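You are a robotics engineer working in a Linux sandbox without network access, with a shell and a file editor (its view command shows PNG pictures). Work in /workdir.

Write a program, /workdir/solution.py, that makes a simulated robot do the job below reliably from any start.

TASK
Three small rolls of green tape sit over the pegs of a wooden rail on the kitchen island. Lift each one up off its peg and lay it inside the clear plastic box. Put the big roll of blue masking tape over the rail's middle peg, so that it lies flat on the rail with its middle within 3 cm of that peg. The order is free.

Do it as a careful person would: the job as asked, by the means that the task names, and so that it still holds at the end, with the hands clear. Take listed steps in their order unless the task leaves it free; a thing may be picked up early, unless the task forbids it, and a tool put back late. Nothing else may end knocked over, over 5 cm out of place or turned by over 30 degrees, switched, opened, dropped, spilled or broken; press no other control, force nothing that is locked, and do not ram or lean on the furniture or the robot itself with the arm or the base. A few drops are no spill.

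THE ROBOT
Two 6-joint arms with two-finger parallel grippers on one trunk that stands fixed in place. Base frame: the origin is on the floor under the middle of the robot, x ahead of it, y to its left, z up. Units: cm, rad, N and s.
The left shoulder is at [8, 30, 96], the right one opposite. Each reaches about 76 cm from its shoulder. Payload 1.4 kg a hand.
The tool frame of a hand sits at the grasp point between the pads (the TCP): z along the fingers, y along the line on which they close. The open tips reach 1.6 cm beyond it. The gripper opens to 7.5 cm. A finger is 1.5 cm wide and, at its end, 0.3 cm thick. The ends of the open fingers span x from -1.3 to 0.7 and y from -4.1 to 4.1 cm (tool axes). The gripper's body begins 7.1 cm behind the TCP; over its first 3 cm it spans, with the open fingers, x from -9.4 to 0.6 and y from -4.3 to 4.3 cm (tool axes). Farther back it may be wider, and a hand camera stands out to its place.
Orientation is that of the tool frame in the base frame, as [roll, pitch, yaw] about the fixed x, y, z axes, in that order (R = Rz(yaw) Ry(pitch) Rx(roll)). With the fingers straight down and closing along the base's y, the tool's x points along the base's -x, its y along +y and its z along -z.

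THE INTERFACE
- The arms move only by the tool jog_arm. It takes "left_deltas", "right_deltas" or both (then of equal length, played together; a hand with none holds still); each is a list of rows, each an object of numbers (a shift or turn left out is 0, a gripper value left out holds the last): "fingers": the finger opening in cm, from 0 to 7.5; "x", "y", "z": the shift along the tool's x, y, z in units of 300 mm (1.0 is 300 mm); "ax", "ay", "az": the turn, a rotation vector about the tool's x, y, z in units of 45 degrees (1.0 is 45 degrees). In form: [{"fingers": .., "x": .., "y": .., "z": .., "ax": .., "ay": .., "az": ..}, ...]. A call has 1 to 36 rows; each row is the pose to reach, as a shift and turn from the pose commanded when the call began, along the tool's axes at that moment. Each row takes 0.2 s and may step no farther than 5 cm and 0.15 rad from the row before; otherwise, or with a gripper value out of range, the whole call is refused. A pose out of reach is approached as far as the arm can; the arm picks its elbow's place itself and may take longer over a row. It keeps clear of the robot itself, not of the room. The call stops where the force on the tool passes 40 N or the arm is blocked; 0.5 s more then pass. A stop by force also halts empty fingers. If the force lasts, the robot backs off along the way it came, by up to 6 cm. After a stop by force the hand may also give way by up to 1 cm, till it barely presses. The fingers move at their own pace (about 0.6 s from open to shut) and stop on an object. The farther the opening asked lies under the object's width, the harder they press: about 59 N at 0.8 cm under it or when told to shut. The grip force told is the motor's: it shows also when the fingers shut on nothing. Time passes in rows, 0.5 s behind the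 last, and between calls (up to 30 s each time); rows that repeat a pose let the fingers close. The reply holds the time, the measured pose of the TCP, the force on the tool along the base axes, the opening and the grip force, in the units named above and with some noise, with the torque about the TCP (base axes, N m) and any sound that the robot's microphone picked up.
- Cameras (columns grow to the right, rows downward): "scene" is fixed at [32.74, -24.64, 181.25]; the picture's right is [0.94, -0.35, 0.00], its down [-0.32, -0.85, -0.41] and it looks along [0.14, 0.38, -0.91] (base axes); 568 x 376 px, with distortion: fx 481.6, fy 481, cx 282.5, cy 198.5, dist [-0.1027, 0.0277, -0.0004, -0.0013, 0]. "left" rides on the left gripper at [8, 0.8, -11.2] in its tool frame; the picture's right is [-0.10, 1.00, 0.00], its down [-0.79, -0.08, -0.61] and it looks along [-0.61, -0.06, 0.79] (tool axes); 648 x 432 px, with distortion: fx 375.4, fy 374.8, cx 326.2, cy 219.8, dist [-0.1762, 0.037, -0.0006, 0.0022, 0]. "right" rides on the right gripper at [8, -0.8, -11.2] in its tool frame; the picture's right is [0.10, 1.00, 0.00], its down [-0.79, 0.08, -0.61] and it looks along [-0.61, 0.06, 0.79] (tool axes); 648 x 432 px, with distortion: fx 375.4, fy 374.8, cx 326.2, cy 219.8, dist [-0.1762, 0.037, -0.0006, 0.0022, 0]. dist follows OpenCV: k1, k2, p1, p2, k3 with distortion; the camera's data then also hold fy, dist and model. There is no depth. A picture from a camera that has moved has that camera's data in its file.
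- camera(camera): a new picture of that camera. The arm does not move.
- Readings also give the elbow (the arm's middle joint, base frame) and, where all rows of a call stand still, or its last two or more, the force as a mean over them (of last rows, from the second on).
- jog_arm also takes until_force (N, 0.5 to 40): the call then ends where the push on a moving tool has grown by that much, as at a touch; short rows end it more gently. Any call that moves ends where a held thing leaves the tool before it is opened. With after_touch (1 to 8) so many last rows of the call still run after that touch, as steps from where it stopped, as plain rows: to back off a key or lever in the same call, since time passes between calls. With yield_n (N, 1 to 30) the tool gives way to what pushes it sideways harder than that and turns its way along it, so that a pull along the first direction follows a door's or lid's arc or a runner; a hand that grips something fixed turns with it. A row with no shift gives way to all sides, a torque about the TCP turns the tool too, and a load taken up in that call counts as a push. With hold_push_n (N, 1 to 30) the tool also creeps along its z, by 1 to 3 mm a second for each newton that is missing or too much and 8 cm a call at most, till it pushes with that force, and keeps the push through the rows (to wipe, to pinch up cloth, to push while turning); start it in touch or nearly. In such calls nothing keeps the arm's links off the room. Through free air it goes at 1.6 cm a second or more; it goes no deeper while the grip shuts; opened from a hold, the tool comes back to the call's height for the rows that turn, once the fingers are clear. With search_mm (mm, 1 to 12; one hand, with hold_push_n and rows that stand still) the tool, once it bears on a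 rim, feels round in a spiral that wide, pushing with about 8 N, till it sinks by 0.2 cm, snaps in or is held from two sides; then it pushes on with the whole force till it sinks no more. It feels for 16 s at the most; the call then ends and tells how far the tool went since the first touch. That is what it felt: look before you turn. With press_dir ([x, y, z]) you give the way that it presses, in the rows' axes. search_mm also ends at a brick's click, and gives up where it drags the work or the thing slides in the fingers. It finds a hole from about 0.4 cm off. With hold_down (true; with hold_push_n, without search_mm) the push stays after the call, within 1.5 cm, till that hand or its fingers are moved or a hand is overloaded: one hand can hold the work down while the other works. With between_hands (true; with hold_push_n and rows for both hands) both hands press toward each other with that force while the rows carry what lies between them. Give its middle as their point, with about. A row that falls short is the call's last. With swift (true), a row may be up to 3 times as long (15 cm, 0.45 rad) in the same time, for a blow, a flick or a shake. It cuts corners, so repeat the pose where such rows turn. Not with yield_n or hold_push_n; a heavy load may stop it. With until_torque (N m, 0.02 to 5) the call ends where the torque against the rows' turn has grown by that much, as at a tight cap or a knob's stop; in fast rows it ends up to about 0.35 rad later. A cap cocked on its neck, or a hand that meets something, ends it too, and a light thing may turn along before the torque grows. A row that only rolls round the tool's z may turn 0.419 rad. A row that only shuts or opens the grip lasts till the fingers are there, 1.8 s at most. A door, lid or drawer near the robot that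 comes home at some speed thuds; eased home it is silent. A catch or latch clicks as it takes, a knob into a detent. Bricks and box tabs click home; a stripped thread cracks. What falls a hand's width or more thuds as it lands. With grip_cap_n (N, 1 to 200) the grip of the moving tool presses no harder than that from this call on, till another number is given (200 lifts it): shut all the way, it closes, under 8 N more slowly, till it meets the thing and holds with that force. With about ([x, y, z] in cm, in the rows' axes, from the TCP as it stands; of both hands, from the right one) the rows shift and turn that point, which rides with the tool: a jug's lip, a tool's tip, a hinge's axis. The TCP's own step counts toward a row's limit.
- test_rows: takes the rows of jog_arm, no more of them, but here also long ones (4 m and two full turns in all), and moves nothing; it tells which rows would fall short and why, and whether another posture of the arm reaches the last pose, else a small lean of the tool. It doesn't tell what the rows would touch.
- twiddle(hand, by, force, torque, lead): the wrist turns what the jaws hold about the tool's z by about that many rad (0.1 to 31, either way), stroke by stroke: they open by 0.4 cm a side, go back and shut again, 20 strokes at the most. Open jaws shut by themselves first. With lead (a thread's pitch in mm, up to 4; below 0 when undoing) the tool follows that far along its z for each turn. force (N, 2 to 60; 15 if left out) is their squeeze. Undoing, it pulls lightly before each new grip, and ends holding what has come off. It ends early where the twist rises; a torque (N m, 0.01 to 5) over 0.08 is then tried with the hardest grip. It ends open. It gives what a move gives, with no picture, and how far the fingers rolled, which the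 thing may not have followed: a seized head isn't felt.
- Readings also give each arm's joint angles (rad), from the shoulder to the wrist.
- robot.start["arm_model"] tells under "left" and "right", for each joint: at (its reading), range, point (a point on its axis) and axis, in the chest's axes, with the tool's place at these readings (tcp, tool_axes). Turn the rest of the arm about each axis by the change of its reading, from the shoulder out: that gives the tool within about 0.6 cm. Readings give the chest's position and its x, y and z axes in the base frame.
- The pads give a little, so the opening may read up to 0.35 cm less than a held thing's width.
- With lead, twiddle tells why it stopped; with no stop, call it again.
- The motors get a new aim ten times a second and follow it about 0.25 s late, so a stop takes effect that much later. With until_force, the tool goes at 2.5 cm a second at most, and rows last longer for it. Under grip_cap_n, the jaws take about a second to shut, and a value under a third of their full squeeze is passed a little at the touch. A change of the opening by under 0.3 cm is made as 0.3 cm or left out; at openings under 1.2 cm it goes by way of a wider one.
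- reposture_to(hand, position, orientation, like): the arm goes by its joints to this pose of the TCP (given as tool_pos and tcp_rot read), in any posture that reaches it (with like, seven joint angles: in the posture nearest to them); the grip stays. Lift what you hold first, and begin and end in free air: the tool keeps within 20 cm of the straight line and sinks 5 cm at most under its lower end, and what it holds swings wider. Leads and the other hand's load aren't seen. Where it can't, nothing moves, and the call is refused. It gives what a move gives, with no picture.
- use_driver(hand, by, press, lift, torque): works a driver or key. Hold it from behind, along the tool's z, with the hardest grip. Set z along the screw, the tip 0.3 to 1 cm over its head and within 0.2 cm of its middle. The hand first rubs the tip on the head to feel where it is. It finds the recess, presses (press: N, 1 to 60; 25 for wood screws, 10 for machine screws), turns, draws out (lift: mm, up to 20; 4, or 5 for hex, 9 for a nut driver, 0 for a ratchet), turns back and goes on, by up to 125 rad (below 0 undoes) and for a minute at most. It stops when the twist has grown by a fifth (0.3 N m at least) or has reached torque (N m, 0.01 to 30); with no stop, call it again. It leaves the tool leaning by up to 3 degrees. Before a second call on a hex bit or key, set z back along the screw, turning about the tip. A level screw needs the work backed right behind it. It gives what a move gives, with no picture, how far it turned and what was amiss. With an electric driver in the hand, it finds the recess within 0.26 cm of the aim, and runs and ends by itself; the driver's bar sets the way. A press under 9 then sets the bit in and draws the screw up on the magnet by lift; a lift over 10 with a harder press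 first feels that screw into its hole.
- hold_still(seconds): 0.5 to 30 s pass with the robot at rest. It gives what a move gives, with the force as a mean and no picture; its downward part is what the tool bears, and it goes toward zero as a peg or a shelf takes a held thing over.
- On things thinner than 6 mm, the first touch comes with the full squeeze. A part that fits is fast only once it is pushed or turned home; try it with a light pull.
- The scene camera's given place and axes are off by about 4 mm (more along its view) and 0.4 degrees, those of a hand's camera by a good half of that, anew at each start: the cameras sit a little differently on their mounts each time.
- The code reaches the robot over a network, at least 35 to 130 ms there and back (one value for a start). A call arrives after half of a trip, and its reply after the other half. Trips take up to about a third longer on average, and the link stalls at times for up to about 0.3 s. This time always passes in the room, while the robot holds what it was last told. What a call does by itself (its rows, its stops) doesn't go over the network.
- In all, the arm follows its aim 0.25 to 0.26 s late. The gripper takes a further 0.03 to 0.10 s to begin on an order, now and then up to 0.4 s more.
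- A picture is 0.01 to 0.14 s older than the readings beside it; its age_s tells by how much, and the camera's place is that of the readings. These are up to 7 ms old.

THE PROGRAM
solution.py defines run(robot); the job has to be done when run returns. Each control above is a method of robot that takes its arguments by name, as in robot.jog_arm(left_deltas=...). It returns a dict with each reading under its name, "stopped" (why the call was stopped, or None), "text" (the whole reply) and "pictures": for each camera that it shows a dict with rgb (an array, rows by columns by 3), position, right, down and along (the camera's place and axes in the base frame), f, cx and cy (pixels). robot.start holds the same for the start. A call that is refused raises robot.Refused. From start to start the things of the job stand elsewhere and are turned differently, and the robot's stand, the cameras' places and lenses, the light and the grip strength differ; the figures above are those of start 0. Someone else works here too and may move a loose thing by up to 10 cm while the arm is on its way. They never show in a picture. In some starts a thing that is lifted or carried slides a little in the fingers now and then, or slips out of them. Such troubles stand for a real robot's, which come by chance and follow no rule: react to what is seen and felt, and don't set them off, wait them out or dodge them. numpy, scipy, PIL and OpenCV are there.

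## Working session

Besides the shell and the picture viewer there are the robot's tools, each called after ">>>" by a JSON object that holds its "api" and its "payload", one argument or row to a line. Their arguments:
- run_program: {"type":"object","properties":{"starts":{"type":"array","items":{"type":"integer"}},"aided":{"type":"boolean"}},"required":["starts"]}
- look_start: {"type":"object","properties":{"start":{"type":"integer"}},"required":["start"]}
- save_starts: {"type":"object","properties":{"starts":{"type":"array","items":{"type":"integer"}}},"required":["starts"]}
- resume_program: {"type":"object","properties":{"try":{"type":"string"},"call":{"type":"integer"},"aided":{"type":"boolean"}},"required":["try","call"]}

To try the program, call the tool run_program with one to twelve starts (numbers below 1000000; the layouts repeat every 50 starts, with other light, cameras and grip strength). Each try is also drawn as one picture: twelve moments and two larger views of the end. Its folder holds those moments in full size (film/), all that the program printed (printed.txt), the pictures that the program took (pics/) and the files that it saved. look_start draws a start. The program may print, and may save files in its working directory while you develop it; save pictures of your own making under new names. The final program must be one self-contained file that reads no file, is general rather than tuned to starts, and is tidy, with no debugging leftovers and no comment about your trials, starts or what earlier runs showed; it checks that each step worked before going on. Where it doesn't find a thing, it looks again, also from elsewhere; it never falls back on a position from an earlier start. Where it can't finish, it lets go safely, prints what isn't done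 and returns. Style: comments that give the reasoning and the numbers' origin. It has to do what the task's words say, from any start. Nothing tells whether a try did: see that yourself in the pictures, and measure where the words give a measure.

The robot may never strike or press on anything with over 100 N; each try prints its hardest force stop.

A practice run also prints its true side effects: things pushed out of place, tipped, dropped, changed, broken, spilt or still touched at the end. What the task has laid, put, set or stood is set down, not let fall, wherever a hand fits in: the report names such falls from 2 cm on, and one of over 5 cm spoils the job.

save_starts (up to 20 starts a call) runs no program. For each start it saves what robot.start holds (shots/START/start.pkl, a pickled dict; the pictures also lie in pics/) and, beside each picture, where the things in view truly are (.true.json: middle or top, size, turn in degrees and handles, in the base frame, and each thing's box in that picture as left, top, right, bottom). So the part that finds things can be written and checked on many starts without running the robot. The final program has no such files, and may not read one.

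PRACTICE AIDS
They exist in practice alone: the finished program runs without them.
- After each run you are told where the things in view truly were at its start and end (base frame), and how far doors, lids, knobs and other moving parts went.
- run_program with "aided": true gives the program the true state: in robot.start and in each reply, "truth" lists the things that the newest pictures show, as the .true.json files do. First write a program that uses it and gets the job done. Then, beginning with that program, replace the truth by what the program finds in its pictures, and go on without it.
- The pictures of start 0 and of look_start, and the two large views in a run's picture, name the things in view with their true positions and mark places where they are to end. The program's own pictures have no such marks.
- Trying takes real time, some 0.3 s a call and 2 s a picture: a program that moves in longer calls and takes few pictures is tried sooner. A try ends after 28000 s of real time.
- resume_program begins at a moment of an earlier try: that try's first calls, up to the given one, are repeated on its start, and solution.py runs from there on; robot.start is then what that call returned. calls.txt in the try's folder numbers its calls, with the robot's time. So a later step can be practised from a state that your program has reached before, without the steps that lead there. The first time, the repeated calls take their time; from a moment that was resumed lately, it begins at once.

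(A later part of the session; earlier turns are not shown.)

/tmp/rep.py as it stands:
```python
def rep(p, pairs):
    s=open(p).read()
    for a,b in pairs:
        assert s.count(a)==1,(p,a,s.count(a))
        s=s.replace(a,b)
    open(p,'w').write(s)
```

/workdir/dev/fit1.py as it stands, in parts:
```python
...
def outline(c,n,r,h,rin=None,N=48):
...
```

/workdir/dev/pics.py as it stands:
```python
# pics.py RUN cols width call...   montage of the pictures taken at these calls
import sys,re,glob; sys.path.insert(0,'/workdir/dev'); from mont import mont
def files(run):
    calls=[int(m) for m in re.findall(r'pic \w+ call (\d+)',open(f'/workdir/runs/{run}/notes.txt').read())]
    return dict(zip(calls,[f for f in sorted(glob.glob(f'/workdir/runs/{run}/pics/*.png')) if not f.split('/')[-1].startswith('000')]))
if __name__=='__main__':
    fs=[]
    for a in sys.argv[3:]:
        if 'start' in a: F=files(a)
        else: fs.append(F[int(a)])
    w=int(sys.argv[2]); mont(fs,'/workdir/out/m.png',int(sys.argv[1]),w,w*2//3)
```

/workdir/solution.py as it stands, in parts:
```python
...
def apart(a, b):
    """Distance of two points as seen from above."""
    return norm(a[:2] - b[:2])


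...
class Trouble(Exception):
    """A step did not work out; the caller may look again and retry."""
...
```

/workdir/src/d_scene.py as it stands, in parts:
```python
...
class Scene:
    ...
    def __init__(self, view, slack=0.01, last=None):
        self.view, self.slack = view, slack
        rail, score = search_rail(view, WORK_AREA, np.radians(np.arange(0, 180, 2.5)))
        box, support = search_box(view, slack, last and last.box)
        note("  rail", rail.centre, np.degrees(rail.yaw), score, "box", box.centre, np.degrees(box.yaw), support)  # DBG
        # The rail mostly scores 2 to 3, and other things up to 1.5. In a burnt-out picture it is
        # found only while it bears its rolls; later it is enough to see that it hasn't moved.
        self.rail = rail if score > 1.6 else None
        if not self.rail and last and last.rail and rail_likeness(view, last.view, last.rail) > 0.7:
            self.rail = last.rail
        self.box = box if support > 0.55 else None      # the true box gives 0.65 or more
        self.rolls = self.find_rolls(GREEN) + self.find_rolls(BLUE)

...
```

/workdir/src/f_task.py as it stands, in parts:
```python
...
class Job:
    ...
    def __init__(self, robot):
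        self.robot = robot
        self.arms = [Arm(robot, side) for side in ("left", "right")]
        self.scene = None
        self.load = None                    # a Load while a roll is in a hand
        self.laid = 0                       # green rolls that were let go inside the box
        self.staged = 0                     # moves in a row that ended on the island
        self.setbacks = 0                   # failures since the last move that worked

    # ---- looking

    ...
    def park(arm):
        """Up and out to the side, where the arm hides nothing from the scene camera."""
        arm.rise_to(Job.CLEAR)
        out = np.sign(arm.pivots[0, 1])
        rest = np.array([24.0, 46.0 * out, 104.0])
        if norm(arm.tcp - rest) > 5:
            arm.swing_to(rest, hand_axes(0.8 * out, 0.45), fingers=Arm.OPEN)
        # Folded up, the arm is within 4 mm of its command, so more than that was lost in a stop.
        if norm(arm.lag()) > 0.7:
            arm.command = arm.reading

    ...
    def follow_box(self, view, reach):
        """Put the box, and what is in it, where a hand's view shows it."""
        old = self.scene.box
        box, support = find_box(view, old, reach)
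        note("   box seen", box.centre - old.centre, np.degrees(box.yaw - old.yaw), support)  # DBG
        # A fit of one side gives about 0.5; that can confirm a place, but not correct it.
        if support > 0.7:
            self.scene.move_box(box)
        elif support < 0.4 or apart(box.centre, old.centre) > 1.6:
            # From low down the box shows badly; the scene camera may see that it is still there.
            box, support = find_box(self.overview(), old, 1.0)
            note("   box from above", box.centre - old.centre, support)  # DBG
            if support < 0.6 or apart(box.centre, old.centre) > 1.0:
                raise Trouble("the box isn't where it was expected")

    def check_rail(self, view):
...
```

```bash
cd /workdir && python3 dev/anom.py 033 | grep -v "hold \[.*gap" | grep -v "after release" | cut -c1-200; grep -n "box seen\|box from\|boxes\|TROUBLE\|pic left\|pic right" runs/033_start223/notes.txt | grep -B8 -A3 "TROUBLE" | cut -c1-120
```

```text
033_start222 la60:1.5 rw35:0.5 ra40:1.6 rw35:0.6 ra45:0.7 rw35:0.1 rB40:0.3
033_start223 la45:1.8 lw20:0.6 T( where it was expected)#65 lw20:0.4 la45:1.6 lw25:0.7 la40:0.7 lw35:0.2 lB40:0.1
       #61 box seen [-0.09 0.08 -0.27] 1.26 0.55
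       #64 box seen [-0.04 -0. -0.24] 0.58 0.38
       #65 box from above [-0.03 0.05 0.64] 0.43
       #112 box seen [-0.11 -0.34 -0.08] -0.61 0.47
       #190 box seen [-0.03 -0.18 -0.28] -0.37 0.42
033_start224 ra55:1.4 rw30:0.4 T( where it was expected)#47 ra45:0.8 rw25:0.3 la45:1.1 lw30:0.7 la45:0.6 lw30:0.1 lB45:0.5
       #47 confirm [ 56.28 -15.62 89.79] [0. 0. 0.] [0. 0.] 0.00
033_start225 ra55:2.1 rw35:0.4 ra40:1.4 rw35:0.8 ra45:0.9 rw35:0.1 rB45:0.5
       #57 box seen [-0.08 -0.27 0.04] -0.01 0.56
       #214 box seen [ 0.57 -0.27 0.06] 0.45 0.48
033_start226 ra55:2.6 rw25:0.1 ra50:2.6 rw20:0.4 ra40:1.1 rw30:0.0 T( where it was expected)#189 rw20:0.0 rB45:0.6
       #189 confirm [ 48.77 -49.4 87.93] [-1.44 2.41 -1.79] [ 0.14 -0.26] 0.30
033_start227 la45:1.3 lw30:0.4 T( where it was expected)#50 lw30:0.4 la45:1.9 lw30:0.8 la50:1.4 lw35:0.2 lB40:0.4
       #50 confirm [52.45 28.11 89.75] [0. 0. 0.] [0. 0.] 0.00
033_start228 la40:0.5 lw25:0.1 la35:0.8 lw25:0.4 T( where it was expected)#119 lw25:0.4 la35:0.3 lw25:0.0 lB35:0.1
       #119 confirm [46.03 13.69 89.82] [0. 0. 0.] [0. 0.] 0.00
033_start229 la45:2.6 lw25:2.1 T(o reach than it seemed)#88 ra60:2.8 rw20:0.7 la50:1.2 lw35:0.6 lB40:1.0
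033_start230 la35:0.8 rw35:0.4 la40:1.1 rw35:0.7 la45:0.4 rw35:0.1 lB35:0.1
033_start231 la50:2.0 lw25:0.9 la50:1.9 lw25:0.9 T( where it was expected)#129 lw15:0.7 la50:0.8 lw35:0.3 lB45:0.6
       #129 confirm [55.5 25.93 89.75] [0. 0. 0.] [0. 0.] 0.00
033_start232 la35:0.8 rw25:0.1 la40:0.8 rw25:0.4 la45:0.4 rw30:0.1 lB40:0.2
       #121 confirm [44.22 -0.52 89.95] [-0.05 -0.09 0.1 ] [-0. 0.01] 0.62
033_start233 la45:0.8 lw25:0.2 la45:1.3 T(ped out of the fingers)#96 la45:1.2 lw25:0.7 la45:0.7 lw30:0.1 lB40:0.2
76:    pic left call 44
84:    pic left call 49
96:    pic left call 58
100:    pic left call 61
102:   box seen [-0.09  0.08 -0.27] 1.26 0.55
105:    pic left call 64
107:   box seen [-0.04 -0.   -0.24] 0.58 0.38
109:   box from above [-0.03  0.05  0.64] 0.43
110:TROUBLE the box isn't where it was expected
112:  boxes 0.79/0.24 0.61/0.17 0.69/0.25
126:    pic left call 69
143:    pic left call 85
```

```bash
cd /workdir && python3 dev/pics.py 3 430 033_start223 61 64 65 109 112 190 && sed -n 96,126p runs/033_start223/notes.txt | cut -c1-150
```

```text
    pic left call 58
   hold [ 0.13 -0.02 -0.01] [-0.01 -0.  ] 0.90 gap 1.49
LAY [49.72 15.44 89.2 ] cost 0.42 tilt 0.00 az -88.41
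    l 26 at [ 47.25  16.02 100.01] lag [-0.19 -0.05  0.41] F [-3.9  0.6 -1.8] gap 1.46  
    pic left call 61
   hold [-0.04  0.08  0.02] [ 0.01 -0.02] 0.97 gap 1.46
   box seen [-0.09  0.08 -0.27] 1.26 0.55
LAY [49.72 15.44 89.2 ] cost 0.66 tilt 10.00 az -88.69
    l 31 at [ 47.09  16.11 100.03] lag [-0.09  0.01  0.35] F [-1.   0.2  0.7] gap 1.46  
    pic left call 64
   hold [-0.04 -0.01 -0.01] [-0.  0.] 0.93 gap 1.46
   box seen [-0.04 -0.   -0.24] 0.58 0.38
    pic scene call 65
   box from above [-0.03  0.05  0.64] 0.43
TROUBLE the box isn't where it was expected
    pic scene call 66
  boxes 0.79/0.24 0.61/0.17 0.69/0.25
  rail [62.1 28.8 92.6] 92.50 2.13 box [46.5  18.81 94.7 ] 166.07 0.24
  roll green roll [61.97 28.73 93.55] [0. 0. 1.] 0.94
  roll green roll [61.9  20.73 93.55] [0. 0. 1.] 0.91
  roll green roll [61.72 20.81 94.23] [ 0.01 -0.23  0.97] 0.94
  roll blue roll [50.01 30.92 90.65] [0. 0. 1.] 0.97
  roll blue roll [ 28.   -33.25  90.65] [0. 0. 1.] 0.00
  roll green roll [61.97 28.73 93.55] [0. 0. 1.] 0.94
  roll green roll [61.9  20.73 93.55] [0. 0. 1.] 0.91
  roll green roll [61.72 20.81 94.23] [ 0.01 -0.23  0.97] 0.94
  roll blue roll [50.01 30.92 90.65] [0. 0. 1.] 0.97
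  roll blue roll [ 28.   -33.25  90.65] [0. 0. 1.] 0.00
LAY [44.    2.   88.85] cost 0.46 tilt 0.00 az -36.39
    l 29 at [42.05  0.51 99.92] lag [-0.07  0.01  0.31] F [-3.7  4.  -3. ] gap 1.46  
    pic left call 69
```

View /workdir/out/m.png

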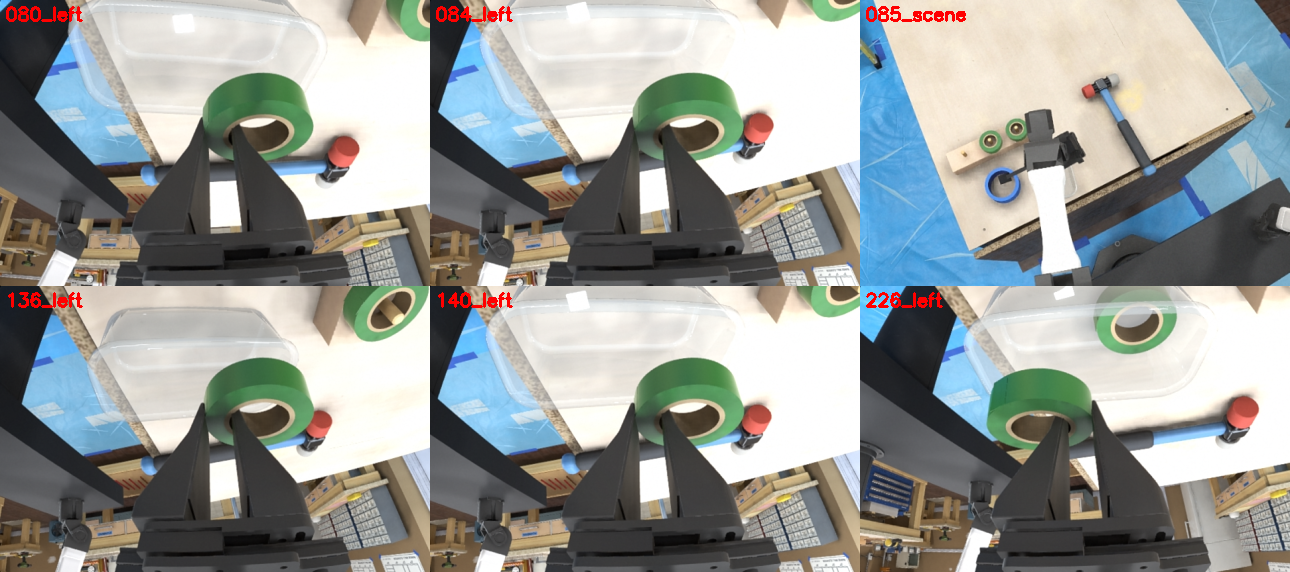

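```bash
cd /workdir && python3 - <<'EOF'
import sys; sys.path.insert(0,'/tmp')
from rep import rep
rep('/workdir/src/f_task.py',[
('''        self.setbacks = 0                   # failures since the last move that worked
''','''        self.setbacks = 0                   # failures since the last move that worked
        self.missed = []                    # places at which the box was expected but not seen
'''),
('''            if support < 0.6 or apart(box.centre, old.centre) > 1.0:
                raise Trouble("the box isn't where it was expected")
''','''            # Glare and the arm may hide it from both. That is known to be so where it was missed
            # before and the survey has found it again since.
            hidden = any(apart(place, old.centre) < 1.5 for place in self.missed)
            if not hidden and (support < 0.6 or apart(box.centre, old.centre) > 1.0):
                self.missed.append(old.centre)
                raise Trouble("the box isn't where it was expected")
'''),
('''        # Folded up, the arm is within 4 mm of its command, so more than that was lost in a stop.
''','''        # Folded up, the arm hardly sags, so a larger lag means that a stop has reset its command.
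'''),
])
rep('/workdir/src/d_scene.py',[
('''        # The rail mostly scores 2 to 3, and other things up to 1.5. In a burnt-out picture it is
        # found only while it bears its rolls; later it is enough to see that it hasn't moved.
''','''        # A score of 1.6 takes both the row of pegs and a good part of the outline. A burnt-out
        # picture hides bare pegs; then it is enough to see that the rail hasn't moved.
'''),
('''        self.box = box if support > 0.55 else None      # the true box gives 0.65 or more
''','''        self.box = box if support > 0.55 else None      # more than one side and one end
'''),
])
EOF
./build.sh final && python3 dev/lint.py; grep -n "#" solution.py | grep -i "mostly\|seen to\|showed\|trial\|run\|start\|was found\|tried\|earlier\|so far" | cut -c1-140; ./build.sh dbg
```

```text
1756 lines
1144:# into a green roll, starting in the middle of the hole, and 2.3 cm into the blue one. With twice
1813 lines
```

>>> {"api": "run_program", "payload": {
  "starts": [234,235,236,237,238,239,240,241]
}}

```text
start 234: the program ran to its end; ended at 632 s after 278 calls; force stops 0; side effects: none; picture: runs/034_start234/film.png
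truly, at the start (base frame, cm): insulating tape middle [62.0, 3.9, 93.5], turned -90.0 degrees; food box top [48.3, -23.9, 89.2], turned 112.0 degrees; insulating tape middle [62.0, -12.1, 93.5], turned -90.0 degrees; insulating tape middle [62.0, -4.1, 93.5], turned -90.0 degrees; masking tape roll middle [46.0, -6.9, 90.6], turned -100.0 degrees; dowelled rail middle [62.0, -4.1, 90.7], turned -90.0 degrees; food box middle [48.3, -23.9, 91.8], turned 112.0 degrees; soft-face mallet middle [50.5, -40.6, 90.6], turned 0.0 degrees; dowel 3 middle [62.0, -12.1, 93.8], slid to 0.0 (shut -0.1, open 1.5); dowel 2 middle [62.0, -4.1, 93.8], slid to 0.0 (shut -0.1, open 1.5); dowel 1 middle [62.0, 3.9, 93.8], slid to 0.0 (shut -0.1, open 1.5)
truly, at the end (base frame, cm): insulating tape middle [50.0, -27.3, 90.1], turned -137.0 degrees; food box top [48.5, -23.8, 89.2], turned 112.0 degrees; insulating tape middle [48.7, -23.9, 92.0], turned -109.0 degrees; insulating tape middle [47.5, -20.4, 90.1], turned -86.0 degrees; masking tape roll middle [61.7, -4.1, 94.4], turned -81.0 degrees; dowelled rail middle [62.0, -4.1, 90.7], turned -90.0 degrees; food box middle [48.5, -23.8, 91.8], turned 112.0 degrees; soft-face mallet middle [50.5, -40.6, 90.6], turned 0.0 degrees
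truly, parts that move: dowel 3 slides from -1 (shut) to 15 (open) mm: 0 at the start, 0 to 0 on the way, 0 at the end; dowel 2 slides from -1 (shut) to 15 (open) mm: 0 at the start, 0 to 0 on the way, 0 at the end; dowel 1 slides from -1 (shut) to 15 (open) mm: 0 at the start, 0 to 0 on the way, 0 at the end
Done.

start 235: the program ran to its end; ended at 642 s after 282 calls; force stops 0; side effects: none; picture: runs/034_start235/film.png
truly, at the start (base frame, cm): insulating tape middle [62.0, 5.3, 93.5], turned -90.0 degrees; food box top [44.5, -21.2, 89.2], turned -161.0 degrees; insulating tape middle [62.0, -10.7, 93.5], turned -90.0 degrees; insulating tape middle [62.0, -2.7, 93.5], turned -90.0 degrees; masking tape roll middle [51.9, 13.9, 90.6], turned -84.0 degrees; dowelled rail middle [62.0, -2.7, 90.7], turned -90.0 degrees; food box middle [44.5, -21.2, 91.8], turned -161.0 degrees; soft-face mallet middle [50.5, -37.6, 90.6], turned -6.0 degrees; dowel 1 middle [62.0, 5.3, 93.8], slid to 0.0 (shut -0.1, open 1.5); dowel 3 middle [62.0, -10.7, 93.8], slid to 0.0 (shut -0.1, open 1.5)
truly, at the end (base frame, cm): insulating tape middle [41.2, -22.6, 90.1], turned 127.0 degrees; food box top [44.6, -21.2, 89.2], turned -161.0 degrees; insulating tape middle [47.8, -20.2, 90.1], turned -165.0 degrees; insulating tape middle [44.6, -21.7, 92.0], turned -155.0 degrees; masking tape roll middle [61.7, -2.6, 94.4], turned -110.0 degrees; dowelled rail middle [62.0, -2.7, 90.7], turned -90.0 degrees; food box middle [44.6, -21.2, 91.8], turned -161.0 degrees; soft-face mallet middle [50.5, -37.6, 90.6], turned -6.0 degrees
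truly, parts that move: dowel 1 slides from -1 (shut) to 15 (open) mm: 0 at the start, 0 to 0 on the way, 0 at the end; dowel 3 slides from -1 (shut) to 15 (open) mm: 0 at the start, 0 to 0 on the way, 0 at the end; dowel 2 slides from -1 (shut) to 15 (open) mm: 0 at the start, 0 to 0 on the way, 0 at the end
Looking again: the green roll isn't where it was expected.
Done.

start 236: the program ran to its end; ended at 717 s after 303 calls; force stops 0; side effects: none; picture: runs/034_start236/film.png
truly, at the start (base frame, cm): insulating tape middle [57.0, 11.8, 93.5], turned -90.0 degrees; food box top [41.6, -5.2, 89.2], turned -29.0 degrees; insulating tape middle [57.0, -4.2, 93.5], turned -90.0 degrees; insulating tape middle [57.0, 3.8, 93.5], turned -90.0 degrees; masking tape roll middle [38.0, 13.6, 90.6], turned 42.0 degrees; dowelled rail middle [57.0, 3.8, 90.7], turned -90.0 degrees; dowel 1 middle [57.0, 11.8, 93.8], slid to 0.0 (shut -0.1, open 1.5); soft-face mallet middle [45.5, -32.7, 90.6], turned 0.0 degrees; dowel 2 middle [57.0, 3.8, 93.8], slid to 0.0 (shut -0.1, open 1.5); food box middle [41.6, -5.2, 91.8], turned -29.0 degrees; dowel 3 middle [57.0, -4.2, 93.8], slid to 0.0 (shut -0.1, open 1.5)
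truly, at the end (base frame, cm): insulating tape middle [38.4, -3.4, 90.1], turned 139.0 degrees; food box top [41.6, -5.2, 89.2], turned -29.0 degrees; insulating tape middle [41.7, -5.0, 92.0], turned -96.0 degrees; insulating tape middle [44.6, -6.9, 90.1], turned -34.0 degrees; masking tape roll middle [57.0, 3.3, 94.4], turned 20.0 degrees; dowelled rail middle [57.0, 3.8, 90.7], turned -90.0 degrees; soft-face mallet middle [45.5, -32.7, 90.6], turned 0.0 degrees
truly, parts that move: dowel 1 slides from -1 (shut) to 15 (open) mm: 0 at the start, 0 to 0 on the way, 0 at the end; dowel 2 slides from -1 (shut) to 15 (open) mm: 0 at the start, 0 to 0 on the way, 0 at the end; dowel 3 slides from -1 (shut) to 15 (open) mm: 0 at the start, 0 to 0 on the way, 0 at the end
Looking again: the roll has slipped out of the fingers.
Looking again: the green roll isn't where it was expected.
Done.

start 237: the program ran to its end; ended at 603 s after 255 calls; force stops 0; side effects: none; picture: runs/034_start237/film.png
truly, at the start (base frame, cm): insulating tape middle [62.0, -6.2, 93.5], turned -90.0 degrees; food box top [49.5, -34.8, 89.2], turned -10.0 degrees; insulating tape middle [62.0, -22.2, 93.5], turned -90.0 degrees; insulating tape middle [62.0, -14.2, 93.5], turned -90.0 degrees; masking tape roll middle [44.5, -20.3, 90.6], turned -173.0 degrees; dowelled rail middle [62.0, -14.2, 90.7], turned -90.0 degrees; food box middle [49.5, -34.8, 91.8], turned -10.0 degrees; dowel 3 middle [62.0, -22.2, 93.8], slid to 0.0 (shut -0.1, open 1.5); dowel 2 middle [62.0, -14.2, 93.8], slid to 0.0 (shut -0.1, open 1.5); soft-face mallet middle [50.5, -50.7, 90.6], turned 0.0 degrees; dowel 1 middle [62.0, -6.2, 93.8], slid to 0.0 (shut -0.1,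 open 1.5)
truly, at the end (base frame, cm): insulating tape middle [46.0, -34.0, 90.1], turned -63.0 degrees; food box top [49.5, -34.8, 89.2], turned -10.0 degrees; insulating tape middle [53.2, -35.2, 90.1], turned -57.0 degrees; insulating tape middle [49.9, -34.6, 92.0], turned -60.0 degrees; masking tape roll middle [61.7, -13.3, 94.4], turned -161.0 degrees; dowelled rail middle [62.0, -14.2, 90.7], turned -90.0 degrees; food box middle [49.5, -34.8, 91.8], turned -10.0 degrees; soft-face mallet middle [50.5, -50.7, 90.6], turned 0.0 degrees; dowel 3 middle [62.0, -22.2, 93.8], slid to 0.0 (shut -0.1, open 1.5)
truly, parts that move: dowel 3 slides from -1 (shut) to 15 (open) mm: 0 at the start, 0 to 0 on the way, 0 at the end; dowel 2 slides from -1 (shut) to 15 (open) mm: 0 at the start, 0 to 0 on the way, 0 at the end; dowel 1 slides from -1 (shut) to 15 (open) mm: 0 at the start, 0 to 0 on the way, 0 at the end
Done.

start 238: the program ran to its end; ended at 588 s after 270 calls; force stops 0; side effects: none; picture: runs/034_start238/film.png
truly, at the start (base frame, cm): insulating tape middle [57.0, 14.7, 93.5], turned -90.0 degrees; food box top [41.8, -11.8, 89.2], turned 162.0 degrees; insulating tape middle [57.0, -1.3, 93.5], turned -90.0 degrees; insulating tape middle [57.0, 6.7, 93.5], turned -90.0 degrees; masking tape roll middle [41.4, 22.4, 90.6], turned -145.0 degrees; dowelled rail middle [57.0, 6.7, 90.7], turned -90.0 degrees; dowel 1 middle [57.0, 14.7, 93.8], slid to 0.0 (shut -0.1, open 1.5); dowel 2 middle [57.0, 6.7, 93.8], slid to 0.0 (shut -0.1, open 1.5); soft-face mallet middle [45.5, -29.8, 90.6], turned 0.0 degrees; food box middle [41.8, -11.8, 91.8], turned 162.0 degrees; dowel 3 middle [57.0, -1.3, 93.8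], slid to 0.0 (shut -0.1, open 1.5)
truly, at the end (base frame, cm): insulating tape middle [45.4, -12.8, 90.1], turned -65.0 degrees; food box top [41.9, -11.7, 89.2], turned 162.0 degrees; insulating tape middle [42.4, -11.5, 92.0], turned -80.0 degrees; insulating tape middle [38.3, -10.7, 90.1], turned -29.0 degrees; masking tape roll middle [56.9, 6.4, 94.4], turned -168.0 degrees; dowelled rail middle [57.0, 6.7, 90.7], turned -90.0 degrees; soft-face mallet middle [45.5, -29.8, 90.6], turned 0.0 degrees; food box middle [41.9, -11.7, 91.8], turned 162.0 degrees
truly, parts that move: dowel 1 slides from -1 (shut) to 15 (open) mm: 0 at the start, 0 to 0 on the way, 0 at the end; dowel 2 slides from -1 (shut) to 15 (open) mm: 0 at the start, 0 to 0 on the way, 0 at the end; dowel 3 slides from -1 (shut) to 15 (open) mm: 0 at the start, 0 to 0 on the way, 0 at the end; near island cabinet top drawer slides from 0 (shut) to 460 (open) mm: 0 at the start, 0 to 0 on the way, 0 at the end
Done.

start 239: the program ran to its end; ended at 766 s after 296 calls; force stops 0; side effects: none; picture: runs/034_start239/film.png
truly, at the start (base frame, cm): insulating tape middle [62.0, 9.9, 93.5], turned -90.0 degrees; food box top [47.7, -18.0, 89.2], turned 145.0 degrees; insulating tape middle [62.0, -6.1, 93.5], turned -90.0 degrees; insulating tape middle [62.0, 1.9, 93.5], turned -90.0 degrees; masking tape roll middle [45.8, 1.5, 90.6], turned -137.0 degrees; dowelled rail middle [62.0, 1.9, 90.7], turned -90.0 degrees; food box middle [47.7, -18.0, 91.8], turned 145.0 degrees; soft-face mallet middle [50.5, -34.6, 90.6], turned 0.0 degrees; dowel 3 middle [62.0, -6.1, 93.8], slid to 0.0 (shut -0.1, open 1.5); dowel 1 middle [62.0, 9.9, 93.8],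 slid to 0.0 (shut -0.1, open 1.5); dowel 2 middle [62.0, 1.9, 93.8], slid to 0.0 (shut -0.1, open 1.5)
truly, at the end (base frame, cm): insulating tape middle [50.9, -19.7, 90.1], turned -112.0 degrees; food box top [47.8, -17.9, 89.2], turned 144.0 degrees; insulating tape middle [45.3, -15.9, 90.1], turned -23.0 degrees; insulating tape middle [48.2, -17.7, 92.0], turned -151.0 degrees; masking tape roll middle [62.3, 1.8, 94.4], turned -147.0 degrees; dowelled rail middle [62.0, 1.9, 90.7], turned -90.0 degrees; food box middle [47.8, -17.9, 91.8], turned 144.0 degrees; soft-face mallet middle [50.5, -34.6, 90.6], turned 0.0 degrees
truly, parts that move: dowel 3 slides from -1 (shut) to 15 (open) mm: 0 at the start, 0 to 0 on the way, 0 at the end; dowel 1 slides from -1 (shut) to 15 (open) mm: 0 at the start, 0 to 0 on the way, 0 at the end; dowel 2 slides from -1 (shut) to 15 (open) mm: 0 at the start, 0 to 0 on the way, 0 at the end
Looking again: the left arm was stopped on its way.
Looking again: the roll has slipped out of the fingers.
Looking again: the green roll isn't where it was expected.
Done.

start 240: the program ran to its end; ended at 712 s after 291 calls; force stops 0; side effects: none; picture: runs/034_start240/film.png
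truly, at the start (base frame, cm): insulating tape middle [62.0, 17.7, 93.5], turned -90.0 degrees; food box top [43.1, -9.6, 89.2], turned 106.0 degrees; insulating tape middle [62.0, 1.7, 93.5], turned -90.0 degrees; insulating tape middle [62.0, 9.7, 93.5], turned -90.0 degrees; masking tape roll middle [51.0, 20.2, 90.6], turned -105.0 degrees; dowelled rail middle [62.0, 9.7, 90.7], turned -90.0 degrees; food box middle [43.1, -9.6, 91.8], turned 106.0 degrees; soft-face mallet middle [50.5, -26.8, 90.6], turned 0.0 degrees; dowel 1 middle [62.0, 17.7, 93.8], slid to 0.0 (shut -0.1, open 1.5); dowel 2 middle [62.0, 9.7, 93.8], slid to 0.0 (shut -0.1, open 1.5); dowel 3 middle [62.0, 1.7, 93.8], slid to 0.0 (shut -0.1, open 1.5)
truly, at the end (base frame, cm): insulating tape middle [44.4, -13.1, 90.1], turned -68.0 degrees; food box top [43.2, -9.6, 89.2], turned 106.0 degrees; insulating tape middle [42.4, -5.9, 90.1], turned -7.0 degrees; insulating tape middle [43.6, -9.5, 92.0], turned -81.0 degrees; masking tape roll middle [62.5, 8.8, 94.4], turned -143.0 degrees; dowelled rail middle [62.0, 9.7, 90.7], turned -90.0 degrees; soft-face mallet middle [50.5, -26.8, 90.6], turned 0.0 degrees; food box middle [43.2, -9.6, 91.8], turned 106.0 degrees
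truly, parts that move: dowel 1 slides from -1 (shut) to 15 (open) mm: 0 at the start, 0 to 0 on the way, 0 at the end; dowel 2 slides from -1 (shut) to 15 (open) mm: 0 at the start, 0 to 0 on the way, 0 at the end; dowel 3 slides from -1 (shut) to 15 (open) mm: 0 at the start, 0 to 0 on the way, 0 at the end
Looking again: the green roll is harder to reach than it seemed.
Looking again: the roll has slipped out of the fingers.
Done.

start 241: the program ran to its end; ended at 652 s after 276 calls; force stops 0; side effects: none; picture: runs/034_start241/film.png
truly, at the start (base frame, cm): insulating tape middle [62.0, 22.8, 93.5], turned -90.0 degrees; food box top [47.5, -2.4, 89.2], turned 46.0 degrees; insulating tape middle [62.0, 6.8, 93.5], turned -90.0 degrees; insulating tape middle [62.0, 14.8, 93.5], turned -90.0 degrees; masking tape roll middle [51.0, 17.2, 90.6], turned -112.0 degrees; dowelled rail middle [62.0, 14.8, 90.7], turned -90.0 degrees; soft-face mallet middle [50.5, -21.7, 90.6], turned 0.0 degrees; food box middle [47.5, -2.4, 91.8], turned 46.0 degrees; dowel 1 middle [62.0, 22.8, 93.8], slid to 0.0 (shut -0.1, open 1.5); dowel 2 middle [62.0, 14.8, 93.8], slid to 0.0 (shut -0.1, open 1.5); dowel 3 middle [62.0, 6.8, 93.8], slid to 0.0 (shut -0.1, open 1.5)
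truly, at the end (base frame, cm): insulating tape middle [45.1, -5.3, 90.1], turned -93.0 degrees; food box top [47.6, -2.4, 89.2], turned 46.0 degrees; insulating tape middle [47.6, -2.7, 92.0], turned -106.0 degrees; insulating tape middle [49.8, 0.1, 90.1], turned -76.0 degrees; masking tape roll middle [61.8, 14.9, 94.4], turned -122.0 degrees; dowelled rail middle [62.0, 14.8, 90.7], turned -90.0 degrees
truly, parts that move: dowel 1 slides from -1 (shut) to 15 (open) mm: 0 at the start, 0 to 0 on the way, 0 at the end; dowel 2 slides from -1 (shut) to 15 (open) mm: 0 at the start, 0 to 0 on the way, 0 at the end; dowel 3 slides from -1 (shut) to 15 (open) mm: 0 at the start, 0 to 0 on the way, 0 at the end
Done.
```

```bash
cd /workdir && python3 dev/anom.py 034 | grep -v "hold \[.*gap" | grep -v "after release" | cut -c1-200
```

```text
034_start234 la50:1.1 rw35:0.5 la60:1.9 rw35:0.7 ra40:1.0 rw35:0.1 rB45:0.6
034_start235 la50:1.3 rw20:0.4 ra45:1.7 rw20:0.6 ra50:0.9 rw35:0.3 T( where it was expected)#195 rw30:0.3 rB50:1.8
       #195 confirm [51.64 -2.31 89.77] [0. 0. 0.] [0. 0.] 0.00
034_start236 la40:1.3 T(ped out of the fingers)#22 la50:1.5 lw25:0.9 T( where it was expected)#73 lw25:0.8 la50:1.6 rw20:0.3 ra40:0.4 rw30:0.1 lB40:0.3
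       #73 confirm [47.96 3.94 89.84] [0. 0. 0.] [0. 0.] 0.00
       #134 !! left hand out of reach, approached as far as the arm can: row 16 (row 16: the arm can't take that pose from
034_start237 ra50:1.6 rw25:0.8 ra40:1.8 rw20:1.2 ra45:0.6 rw30:0.3 rB40:0.2
034_start238 la40:0.7 rw25:0.2 la45:0.8 rw25:0.4 la45:0.5 rw30:0.1 lB40:0.2
034_start239 la45:2.5 T(was stopped on its way)#21 T(ped out of the fingers)#21 ra60:3.4 T( where it was expected)#34 ra50:2.1 rw20:0.1 la45:3.1 rw35:0.8 la50:2.1 lw30:1.6 lB40:0.9
       #34 confirm [60.76 0.65 94.4 ] [-0.63 -1.36 0.88] [-0.01 0.02] 0.50
       #91 box seen [-0.16 0.3 0.08] 0.46 0.54
       #164 box seen [ 0.13 0.25 -0.17] 1.50 0.57
       #237 box seen [-0.06 0.02 0.09] -1.79 0.54
       #240 box seen [ 0.02 -0.04 0.12] -2.45 0.48
034_start240 la50:2.0 T(o reach than it seemed)#50 lw25:1.5 la45:2.7 lw15:2.2 la45:0.6 lw35:0.2 lB45:0.5 T(ped out of the fingers)#253 lB45:0.5
034_start241 la45:0.8 lw30:0.4 la45:1.1 lw30:0.6 la45:0.8 lw35:0.1 lB40:0.2
       #63 box seen [-0.77 0.45 0.48] -0.05 0.96
```

>>> {"api": "run_program", "payload": {
  "starts": [242,243,244,245,246,247,248,249]
}}

```text
start 242: the program ran to its end; ended at 626 s after 271 calls; force stops 0; side effects: none; picture: runs/035_start242/film.png
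truly, at the start (base frame, cm): insulating tape middle [67.0, 38.8, 93.5], turned -90.0 degrees; food box top [50.7, 12.3, 89.2], turned -107.0 degrees; insulating tape middle [67.0, 22.8, 93.5], turned -90.0 degrees; insulating tape middle [67.0, 30.8, 93.5], turned -90.0 degrees; masking tape roll middle [50.3, 41.4, 90.6], turned -46.0 degrees; dowelled rail middle [67.0, 30.8, 90.7], turned -90.0 degrees; food box middle [50.7, 12.3, 91.8], turned -107.0 degrees; dowel 2 middle [67.0, 30.8, 93.8], slid to 0.0 (shut -0.1, open 1.5); dowel 3 middle [67.0, 22.8, 93.8], slid to 0.0 (shut -0.1, open 1.5); dowel 1 middle [67.0, 38.8, 93.8], slid to 0.0 (shut -0.1, open 1.5); soft-face mallet middle [55.5, -5.7, 90.6], turned 0.0 degrees
truly, at the end (base frame, cm): insulating tape middle [52.1, 15.9, 90.1], turned -104.0 degrees; food box top [50.9, 12.2, 89.2], turned -107.0 degrees; insulating tape middle [51.3, 12.4, 92.0], turned -110.0 degrees; insulating tape middle [50.1, 9.0, 90.1], turned -106.0 degrees; masking tape roll middle [67.1, 30.8, 94.4], turned -71.0 degrees; dowelled rail middle [67.0, 30.8, 90.7], turned -90.0 degrees; food box middle [50.9, 12.2, 91.8], turned -107.0 degrees
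truly, parts that move: dowel 2 slides from -1 (shut) to 15 (open) mm: 0 at the start, 0 to 0 on the way, 0 at the end; dowel 3 slides from -1 (shut) to 15 (open) mm: 0 at the start, 0 to 0 on the way, 0 at the end; dowel 1 slides from -1 (shut) to 15 (open) mm: 0 at the start, 0 to 0 on the way, 0 at the end; near island cabinet top drawer slides from 0 (shut) to 460 (open) mm: 0 at the start, 0 to 0 on the way, 0 at the end
Done.

start 243: the program ran to its end; ended at 645 s after 268 calls; force stops 0; side effects: none; picture: runs/035_start243/film.png
truly, at the start (base frame, cm): insulating tape middle [67.0, 32.4, 93.5], turned -90.0 degrees; food box top [55.2, 5.5, 89.2], turned 66.0 degrees; insulating tape middle [67.0, 16.4, 93.5], turned -90.0 degrees; insulating tape middle [67.0, 24.4, 93.5], turned -90.0 degrees; masking tape roll middle [49.8, 29.5, 90.6], turned 62.0 degrees; dowelled rail middle [67.0, 24.4, 90.7], turned -90.0 degrees; food box middle [55.2, 5.5, 91.8], turned 66.0 degrees; dowel 1 middle [67.0, 32.4, 93.8], slid to 0.0 (shut -0.1, open 1.5); dowel 2 middle [67.0, 24.4, 93.8], slid to 0.0 (shut -0.1, open 1.5); soft-face mallet middle [55.5, -12.1, 90.6], turned 0.0 degrees; dowel 3 middle [67.0, 16.4, 93.8], slid to 0.0 (shut -0.1, open 1.5)
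truly, at the end (base frame, cm): insulating tape middle [57.3, 8.7, 90.1], turned -65.0 degrees; food box top [55.7, 5.4, 89.2], turned 67.0 degrees; insulating tape middle [56.0, 5.3, 92.0], turned -105.0 degrees; insulating tape middle [54.6, 2.1, 90.1], turned -87.0 degrees; masking tape roll middle [68.1, 23.8, 94.4], turned 29.0 degrees; dowelled rail middle [67.0, 24.4, 90.7], turned -90.0 degrees
truly, parts that move: dowel 1 slides from -1 (shut) to 15 (open) mm: 0 at the start, 0 to 0 on the way, 0 at the end; dowel 2 slides from -1 (shut) to 15 (open) mm: 0 at the start, 0 to 0 on the way, 0 at the end; dowel 3 slides from -1 (shut) to 15 (open) mm: 0 at the start, 0 to 0 on the way, 0 at the end; near island cabinet top drawer slides from 0 (shut) to 460 (open) mm: 0 at the start, 0 to 0 on the way, 0 at the end
Done.

start 244: the program ran to its end; ended at 615 s after 270 calls; force stops 0; side effects: none; picture: runs/035_start244/film.png
truly, at the start (base frame, cm): insulating tape middle [62.0, 28.9, 93.5], turned -90.0 degrees; food box top [49.3, 2.2, 89.2], turned -75.0 degrees; insulating tape middle [62.0, 12.9, 93.5], turned -90.0 degrees; insulating tape middle [62.0, 20.9, 93.5], turned -90.0 degrees; masking tape roll middle [49.5, 19.5, 90.6], turned -114.0 degrees; dowelled rail middle [62.0, 20.9, 90.7], turned -90.0 degrees; dowel 1 middle [62.0, 28.9, 93.8], slid to 0.0 (shut -0.1, open 1.5); soft-face mallet middle [50.5, -15.6, 90.6], turned 0.0 degrees; dowel 2 middle [62.0, 20.9, 93.8], slid to 0.0 (shut -0.1, open 1.5); food box middle [49.3, 2.2, 91.8], turned -75.0 degrees; dowel 3 middle [62.0, 12.9, 93.8], slid to 0.0 (shut -0.1, open 1.5)
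truly, at the end (base frame, cm): insulating tape middle [50.5, -1.2, 90.1], turned -45.0 degrees; food box top [49.4, 2.2, 89.2], turned -75.0 degrees; insulating tape middle [49.8, 2.3, 92.0], turned -117.0 degrees; insulating tape middle [48.7, 5.6, 90.1], turned -31.0 degrees; masking tape roll middle [61.9, 20.8, 94.4], turned -124.0 degrees; dowelled rail middle [62.0, 20.9, 90.7], turned -90.0 degrees; dowel 1 middle [62.0, 28.9, 93.8], slid to 0.0 (shut -0.1, open 1.5)
truly, parts that move: dowel 1 slides from -1 (shut) to 15 (open) mm: 0 at the start, 0 to 0 on the way, 0 at the end; dowel 2 slides from -1 (shut) to 15 (open) mm: 0 at the start, 0 to 0 on the way, 0 at the end; dowel 3 slides from -1 (shut) to 15 (open) mm: 0 at the start, 0 to 0 on the way, 0 at the end; near island cabinet top drawer slides from 0 (shut) to 460 (open) mm: 0 at the start, 0 to 0 on the way, 0 at the end
Done.

start 245: the program ran to its end; ended at 615 s after 275 calls; force stops 0; side effects: none; picture: runs/035_start245/film.png
truly, at the start (base frame, cm): insulating tape middle [67.0, 2.6, 93.5], turned -90.0 degrees; food box top [46.5, -25.7, 89.2], turned -90.0 degrees; insulating tape middle [67.0, -13.4, 93.5], turned -90.0 degrees; insulating tape middle [67.0, -5.4, 93.5], turned -90.0 degrees; masking tape roll middle [51.4, 0.3, 90.6], turned 122.0 degrees; dowelled rail middle [67.0, -5.4, 90.7], turned -90.0 degrees; food box middle [46.5, -25.7, 91.8], turned -90.0 degrees; soft-face mallet middle [55.5, -41.9, 90.6], turned 0.0 degrees; dowel 3 middle [67.0, -13.4, 93.8], slid to 0.0 (shut -0.1, open 1.5); dowel 2 middle [67.0, -5.4, 93.8], slid to 0.0 (shut -0.1, open 1.5)
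truly, at the end (base frame, cm): insulating tape middle [47.0, -22.2, 90.1], turned -75.0 degrees; food box top [46.9, -25.7, 89.2], turned -89.0 degrees; insulating tape middle [47.0, -29.2, 90.1], turned -133.0 degrees; insulating tape middle [47.1, -25.6, 92.0], turned -92.0 degrees; masking tape roll middle [67.1, -5.3, 94.4], turned 124.0 degrees; dowelled rail middle [67.0, -5.4, 90.7], turned -90.0 degrees; food box middle [46.9, -25.7, 91.8], turned -89.0 degrees; soft-face mallet middle [55.5, -41.9, 90.6], turned 0.0 degrees
truly, parts that move: dowel 3 slides from -1 (shut) to 15 (open) mm: 0 at the start, 0 to 0 on the way, 0 at the end; dowel 2 slides from -1 (shut) to 15 (open) mm: 0 at the start, 0 to 0 on the way, 0 at the end; dowel 1 slides from -1 (shut) to 15 (open) mm: 0 at the start, 0 to 0 on the way, 0 at the end
Done.

start 246: the program ran to its end; ended at 666 s after 269 calls; force stops 0; side effects: none; picture: runs/035_start246/film.png
truly, at the start (base frame, cm): insulating tape middle [67.0, 37.9, 93.5], turned -90.0 degrees; food box top [55.1, 9.8, 89.2], turned 87.0 degrees; insulating tape middle [67.0, 21.9, 93.5], turned -90.0 degrees; insulating tape middle [67.0, 29.9, 93.5], turned -90.0 degrees; masking tape roll middle [53.5, 28.4, 90.6], turned 83.0 degrees; dowelled rail middle [67.0, 29.9, 90.7], turned -90.0 degrees; food box middle [55.1, 9.8, 91.8], turned 87.0 degrees; dowel 2 middle [67.0, 29.9, 93.8], slid to 0.0 (shut -0.1, open 1.5); dowel 1 middle [67.0, 37.9, 93.8], slid to 0.0 (shut -0.1, open 1.5); soft-face mallet middle [55.5, -6.6, 90.6], turned 0.0 degrees
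truly, at the end (base frame, cm): insulating tape middle [55.0, 6.2, 90.1], turned -99.0 degrees; food box top [55.2, 9.8, 89.2], turned 87.0 degrees; insulating tape middle [55.5, 9.6, 92.0], turned -134.0 degrees; insulating tape middle [55.6, 13.4, 90.1], turned -138.0 degrees; masking tape roll middle [67.0, 29.7, 94.4], turned 99.0 degrees; dowelled rail middle [67.0, 29.9, 90.7], turned -90.0 degrees; dowel 1 middle [67.0, 37.9, 93.8], slid to 0.0 (shut -0.1, open 1.5)
truly, parts that move: dowel 2 slides from -1 (shut) to 15 (open) mm: 0 at the start, 0 to 0 on the way, 0 at the end; dowel 1 slides from -1 (shut) to 15 (open) mm: 0 at the start, 0 to 0 on the way, 0 at the end; dowel 3 slides from -1 (shut) to 15 (open) mm: 0 at the start, 0 to 0 on the way, 0 at the end; near island cabinet top drawer slides from 0 (shut) to 460 (open) mm: 0 at the start, 0 to 0 on the way, 0 at the end
Done.

start 247: the program ran to its end; ended at 636 s after 269 calls; force stops 0; side effects: none; picture: runs/035_start247/film.png
truly, at the start (base frame, cm): insulating tape middle [62.0, 4.9, 93.5], turned -90.0 degrees; food box top [47.9, -14.7, 89.2], turned 57.0 degrees; insulating tape middle [62.0, -11.1, 93.5], turned -90.0 degrees; insulating tape middle [62.0, -3.1, 93.5], turned -90.0 degrees; masking tape roll middle [44.6, 2.4, 90.6], turned 87.0 degrees; dowelled rail middle [62.0, -3.1, 90.7], turned -90.0 degrees; food box middle [47.9, -14.7, 91.8], turned 57.0 degrees; soft-face mallet middle [50.5, -39.6, 90.6], turned 0.0 degrees; dowel 3 middle [62.0, -11.1, 93.8], slid to 0.0 (shut -0.1, open 1.5); dowel 1 middle [62.0, 4.9, 93.8], slid to 0.0 (shut -0.1, open 1.5); dowel 2 middle [62.0, -3.1, 93.8], slid to 0.0 (shut -0.1, open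 1.5)
truly, at the end (base frame, cm): insulating tape middle [50.2, -11.7, 90.1], turned -77.0 degrees; food box top [48.0, -14.6, 89.2], turned 58.0 degrees; insulating tape middle [48.3, -14.8, 92.0], turned -144.0 degrees; insulating tape middle [46.1, -17.8, 90.1], turned 170.0 degrees; masking tape roll middle [61.7, -3.3, 94.4], turned 80.0 degrees; dowelled rail middle [62.0, -3.1, 90.7], turned -90.0 degrees; soft-face mallet middle [50.5, -39.6, 90.6], turned 0.0 degrees; food box middle [48.0, -14.6, 91.8], turned 58.0 degrees
truly, parts that move: dowel 3 slides from -1 (shut) to 15 (open) mm: 0 at the start, 0 to 0 on the way, 0 at the end; dowel 1 slides from -1 (shut) to 15 (open) mm: 0 at the start, 0 to 0 on the way, 0 at the end; dowel 2 slides from -1 (shut) to 15 (open) mm: 0 at the start, 0 to 0 on the way, 0 at the end
Done.

start 248: the program ran to its end; ended at 581 s after 257 calls; force stops 0; side effects: none; picture: runs/035_start248/film.png
truly, at the start (base frame, cm): insulating tape middle [57.0, 27.6, 93.5], turned -90.0 degrees; food box top [41.2, 7.0, 89.2], turned 139.0 degrees; insulating tape middle [57.0, 11.6, 93.5], turned -90.0 degrees; insulating tape middle [57.0, 19.6, 93.5], turned -90.0 degrees; masking tape roll middle [40.5, 29.9, 90.6], turned 13.0 degrees; dowelled rail middle [57.0, 19.6, 90.7], turned -90.0 degrees; food box middle [41.2, 7.0, 91.8], turned 139.0 degrees; dowel 1 middle [57.0, 27.6, 93.8], slid to 0.0 (shut -0.1, open 1.5); dowel 2 middle [57.0, 19.6, 93.8], slid to 0.0 (shut -0.1, open 1.5)
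truly, at the end (base frame, cm): insulating tape middle [43.8, 4.8, 90.1], turned -42.0 degrees; food box top [41.2, 7.0, 89.2], turned 139.0 degrees; insulating tape middle [38.3, 9.3, 90.1], turned -167.0 degrees; insulating tape middle [41.4, 6.8, 92.0], turned -62.0 degrees; masking tape roll middle [57.1, 19.9, 94.4], turned 15.0 degrees; dowelled rail middle [57.0, 19.6, 90.7], turned -90.0 degrees; dowel 1 middle [57.0, 27.6, 93.8], slid to 0.0 (shut -0.1, open 1.5); dowel 2 middle [57.0, 19.6, 93.8], slid to 0.0 (shut -0.1, open 1.5); food box middle [41.2, 7.0, 91.8], turned 139.0 degrees; soft-face mallet middle [45.5, -16.9, 90.6], turned 0.0 degrees
truly, parts that move: dowel 1 slides from -1 (shut) to 15 (open) mm: 0 at the start, 0 to 0 on the way, 0 at the end; dowel 2 slides from -1 (shut) to 15 (open) mm: 0 at the start, 0 to 0 on the way, 0 at the end; dowel 3 slides from -1 (shut) to 15 (open) mm: 0 at the start, 0 to 0 on the way, 0 at the end
Done.

start 249: the program ran to its end; ended at 656 s after 273 calls; force stops 0; side effects: none; picture: runs/035_start249/film.png
truly, at the start (base frame, cm): insulating tape middle [62.0, 6.4, 93.5], turned -90.0 degrees; food box top [49.7, -12.2, 89.2], turned 111.0 degrees; insulating tape middle [62.0, -9.6, 93.5], turned -90.0 degrees; insulating tape middle [62.0, -1.6, 93.5], turned -90.0 degrees; masking tape roll middle [51.4, 12.2, 90.6], turned -125.0 degrees; dowelled rail middle [62.0, -1.6, 90.7], turned -90.0 degrees; food box middle [49.7, -12.2, 91.8], turned 111.0 degrees; soft-face mallet middle [50.5, -38.1, 90.6], turned 0.0 degrees; dowel 3 middle [62.0, -9.6, 93.8], slid to 0.0 (shut -0.1, open 1.5); dowel 1 middle [62.0, 6.4, 93.8], slid to 0.0 (shut -0.1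, open 1.5); dowel 2 middle [62.0, -1.6, 93.8], slid to 0.0 (shut -0.1, open 1.5)
truly, at the end (base frame, cm): insulating tape middle [51.0, -15.7, 90.1], turned -110.0 degrees; food box top [49.8, -12.2, 89.2], turned 111.0 degrees; insulating tape middle [48.6, -8.9, 90.1], turned -136.0 degrees; insulating tape middle [49.9, -12.2, 92.0], turned -52.0 degrees; masking tape roll middle [62.1, -1.5, 94.4], turned -142.0 degrees; dowelled rail middle [62.0, -1.6, 90.7], turned -90.0 degrees; soft-face mallet middle [50.5, -38.1, 90.6], turned 0.0 degrees; food box middle [49.8, -12.2, 91.8], turned 111.0 degrees
truly, parts that move: dowel 3 slides from -1 (shut) to 15 (open) mm: 0 at the start, 0 to 0 on the way, 0 at the end; dowel 1 slides from -1 (shut) to 15 (open) mm: 0 at the start, 0 to 0 on the way, 0 at the end; dowel 2 slides from -1 (shut) to 15 (open) mm: 0 at the start, 0 to 0 on the way, 0 at the end
Done.
```

```bash
cd /workdir && python3 dev/anom.py 035 | grep -v "hold \[.*gap" | grep -v "after release" | cut -c1-160; echo; grep -n -B5 -A6 "out of reach" runs/034_start236/notes.txt | cut -c1-330; echo; grep -n -B12 "TROUBLE the green roll isn" runs/034_start239/notes.txt | cut -c1-170; python3 dev/pics.py 3 430 034_start239 25 29 34
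```

```text
035_start242 la50:1.4 lw25:0.1 la50:1.4 lw25:0.4 la50:0.6 lw35:0.1 lB40:0.9
       #225 learn 3.33 [0.97 0.97] [-0.09 1.37 0.07 -0.83 -1.32 0.65] [1.04 1.03 0.77]
035_start243 la50:2.0 lw35:0.9 la50:2.1 lw35:1.2 la50:0.9 lw35:0.1 lB45:0.6
       #253 lay miss [0.36 0.09 0.84] lag [ 0.77 -0.19 3.6 ]
035_start244 la45:1.1 lw20:0.6 la45:1.2 lw20:0.7 la45:0.7 lw30:0.1 lB40:0.1
035_start245 ra55:1.4 rw35:0.5 la60:2.4 rw35:0.9 ra60:1.6 rw35:0.3 rB50:2.1
035_start246 la60:2.5 lw30:0.5 la50:3.0 lw30:1.1 la45:1.6 lw35:0.1 lB45:0.5
035_start247 la50:3.4 lw25:2.8 ra60:3.0 rw25:0.4 ra50:1.2 rw35:0.1 lB45:1.2
035_start248 la40:0.9 lw30:0.6 la40:1.4 rw30:0.6 la35:0.4 lw30:0.2 lB35:0.1
035_start249 la50:1.3 rw30:0.3 ra60:1.6 rw20:0.1 ra60:1.4 rw25:0.0 lB45:1.2
       #93 confirm [61.48 -9.91 93.79] [-0.17 -0.39 0.22] [ 0.02 -0.01] 0.65

237-    l 7 at [ 41.85 -18.12  91.62] lag [ 0.16 -0.09  1.04] F [-5.2  8.8 -0.8] gap 5.90  
238-    l 3 at [ 41.96 -18.22  91.65] lag [ 0.27 -0.19  1.67] F [-3.3  6.7  1.6] gap 5.90  
239-   lay miss [ 0.42 -0.24  0.32] lag [ 0.27 -0.19  1.67]
240-    l 2 at [ 41.94 -18.22  91.65] lag [ 0.03 -0.02  0.43] F [-8.3 12.2 -3.2] gap 5.90  
241-    l 5 at [ 42.01 -18.16  91.67] lag [0.09 0.04 0.46] F [-0.2  1.8  0.1] gap 7.49  
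242:    !! left hand out of reach, approached as far as the arm can: row 16 (row 16: the arm can't take that pose from this posture; short by 0.5 cm and 0.0 rad)
243-    l 17 at [ 42.1  -18.23  99.58] lag [ 0.18 -0.03  0.52] F [ 0.1 -1.5  1.3] gap 7.49  SHORT
244-    pic left call 147
245-   after release [0. 0. 0.] 0.00
246-    l 36 at [ 47.33  28.8  110.96] lag [ 0.27 -0.12 -0.2 ] F [ 6.1 -0.7  3.8] gap 7.49  
247-    l 31 at [ 23.97  46.05 104.92] lag [-0.05  0.08  0.9 ] F [ 0.4 -0.8  1. ] gap 7.49  
248-    pic scene call 150

61-    mark g [61.38  1.97 93.55] [ 1.1  -0.61 -2.1 ] [0.04 0.04] 0.93
62-    mark g [61.33 -6.03 93.55] [ 1.17 -0.74 -1.69] [0.04 0.04] 0.98
63-    learn 1.34 [0.99 1.   0.99] [ 0.34 -0.28 -0.25 -2.97 -0.17  1.44] [-2.28 -0.6   0.22]
64-   confirm [61.39  2.01 93.52] [ 0.01  0.04 -0.03] [-0.  0.] 0.93
65-TAKE right green roll [61.38  1.97 93.55] cost 3.44 hold [-0.78  0.    0.85] pitch 60.00 az 49.99 goal [ 52.   -44.    88.85]
66-    r 32 at [ 60.61   1.75 100.02] lag [-0.25  0.35  0.91] F [-2.5 -0.8  0.4] gap 7.49  
67-    r 6 at [60.94  1.49 98.15] lag [-0.23  0.42  1.2 ] F [0.  0.6 1.9] gap 7.49  
68-    r 2 at [60.94  1.33 97.34] lag [-0.2   0.33  0.68] F [-4.2 -1.3  0. ] gap 7.49  
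69-    pic right call 34
70-    mark g [60.84 10.66 93.55] [-0.1  -0.24  0.49] [0.01 0.02] 0.60
71-    mark g [61.38  1.97 93.55] [-1.13 -1.75  0.94] [0.01 0.04] 0.45
72-   confirm [60.76  0.65 94.4 ] [-0.63 -1.36  0.88] [-0.01  0.02] 0.50
73:TROUBLE the green roll isn't where it was expected
```

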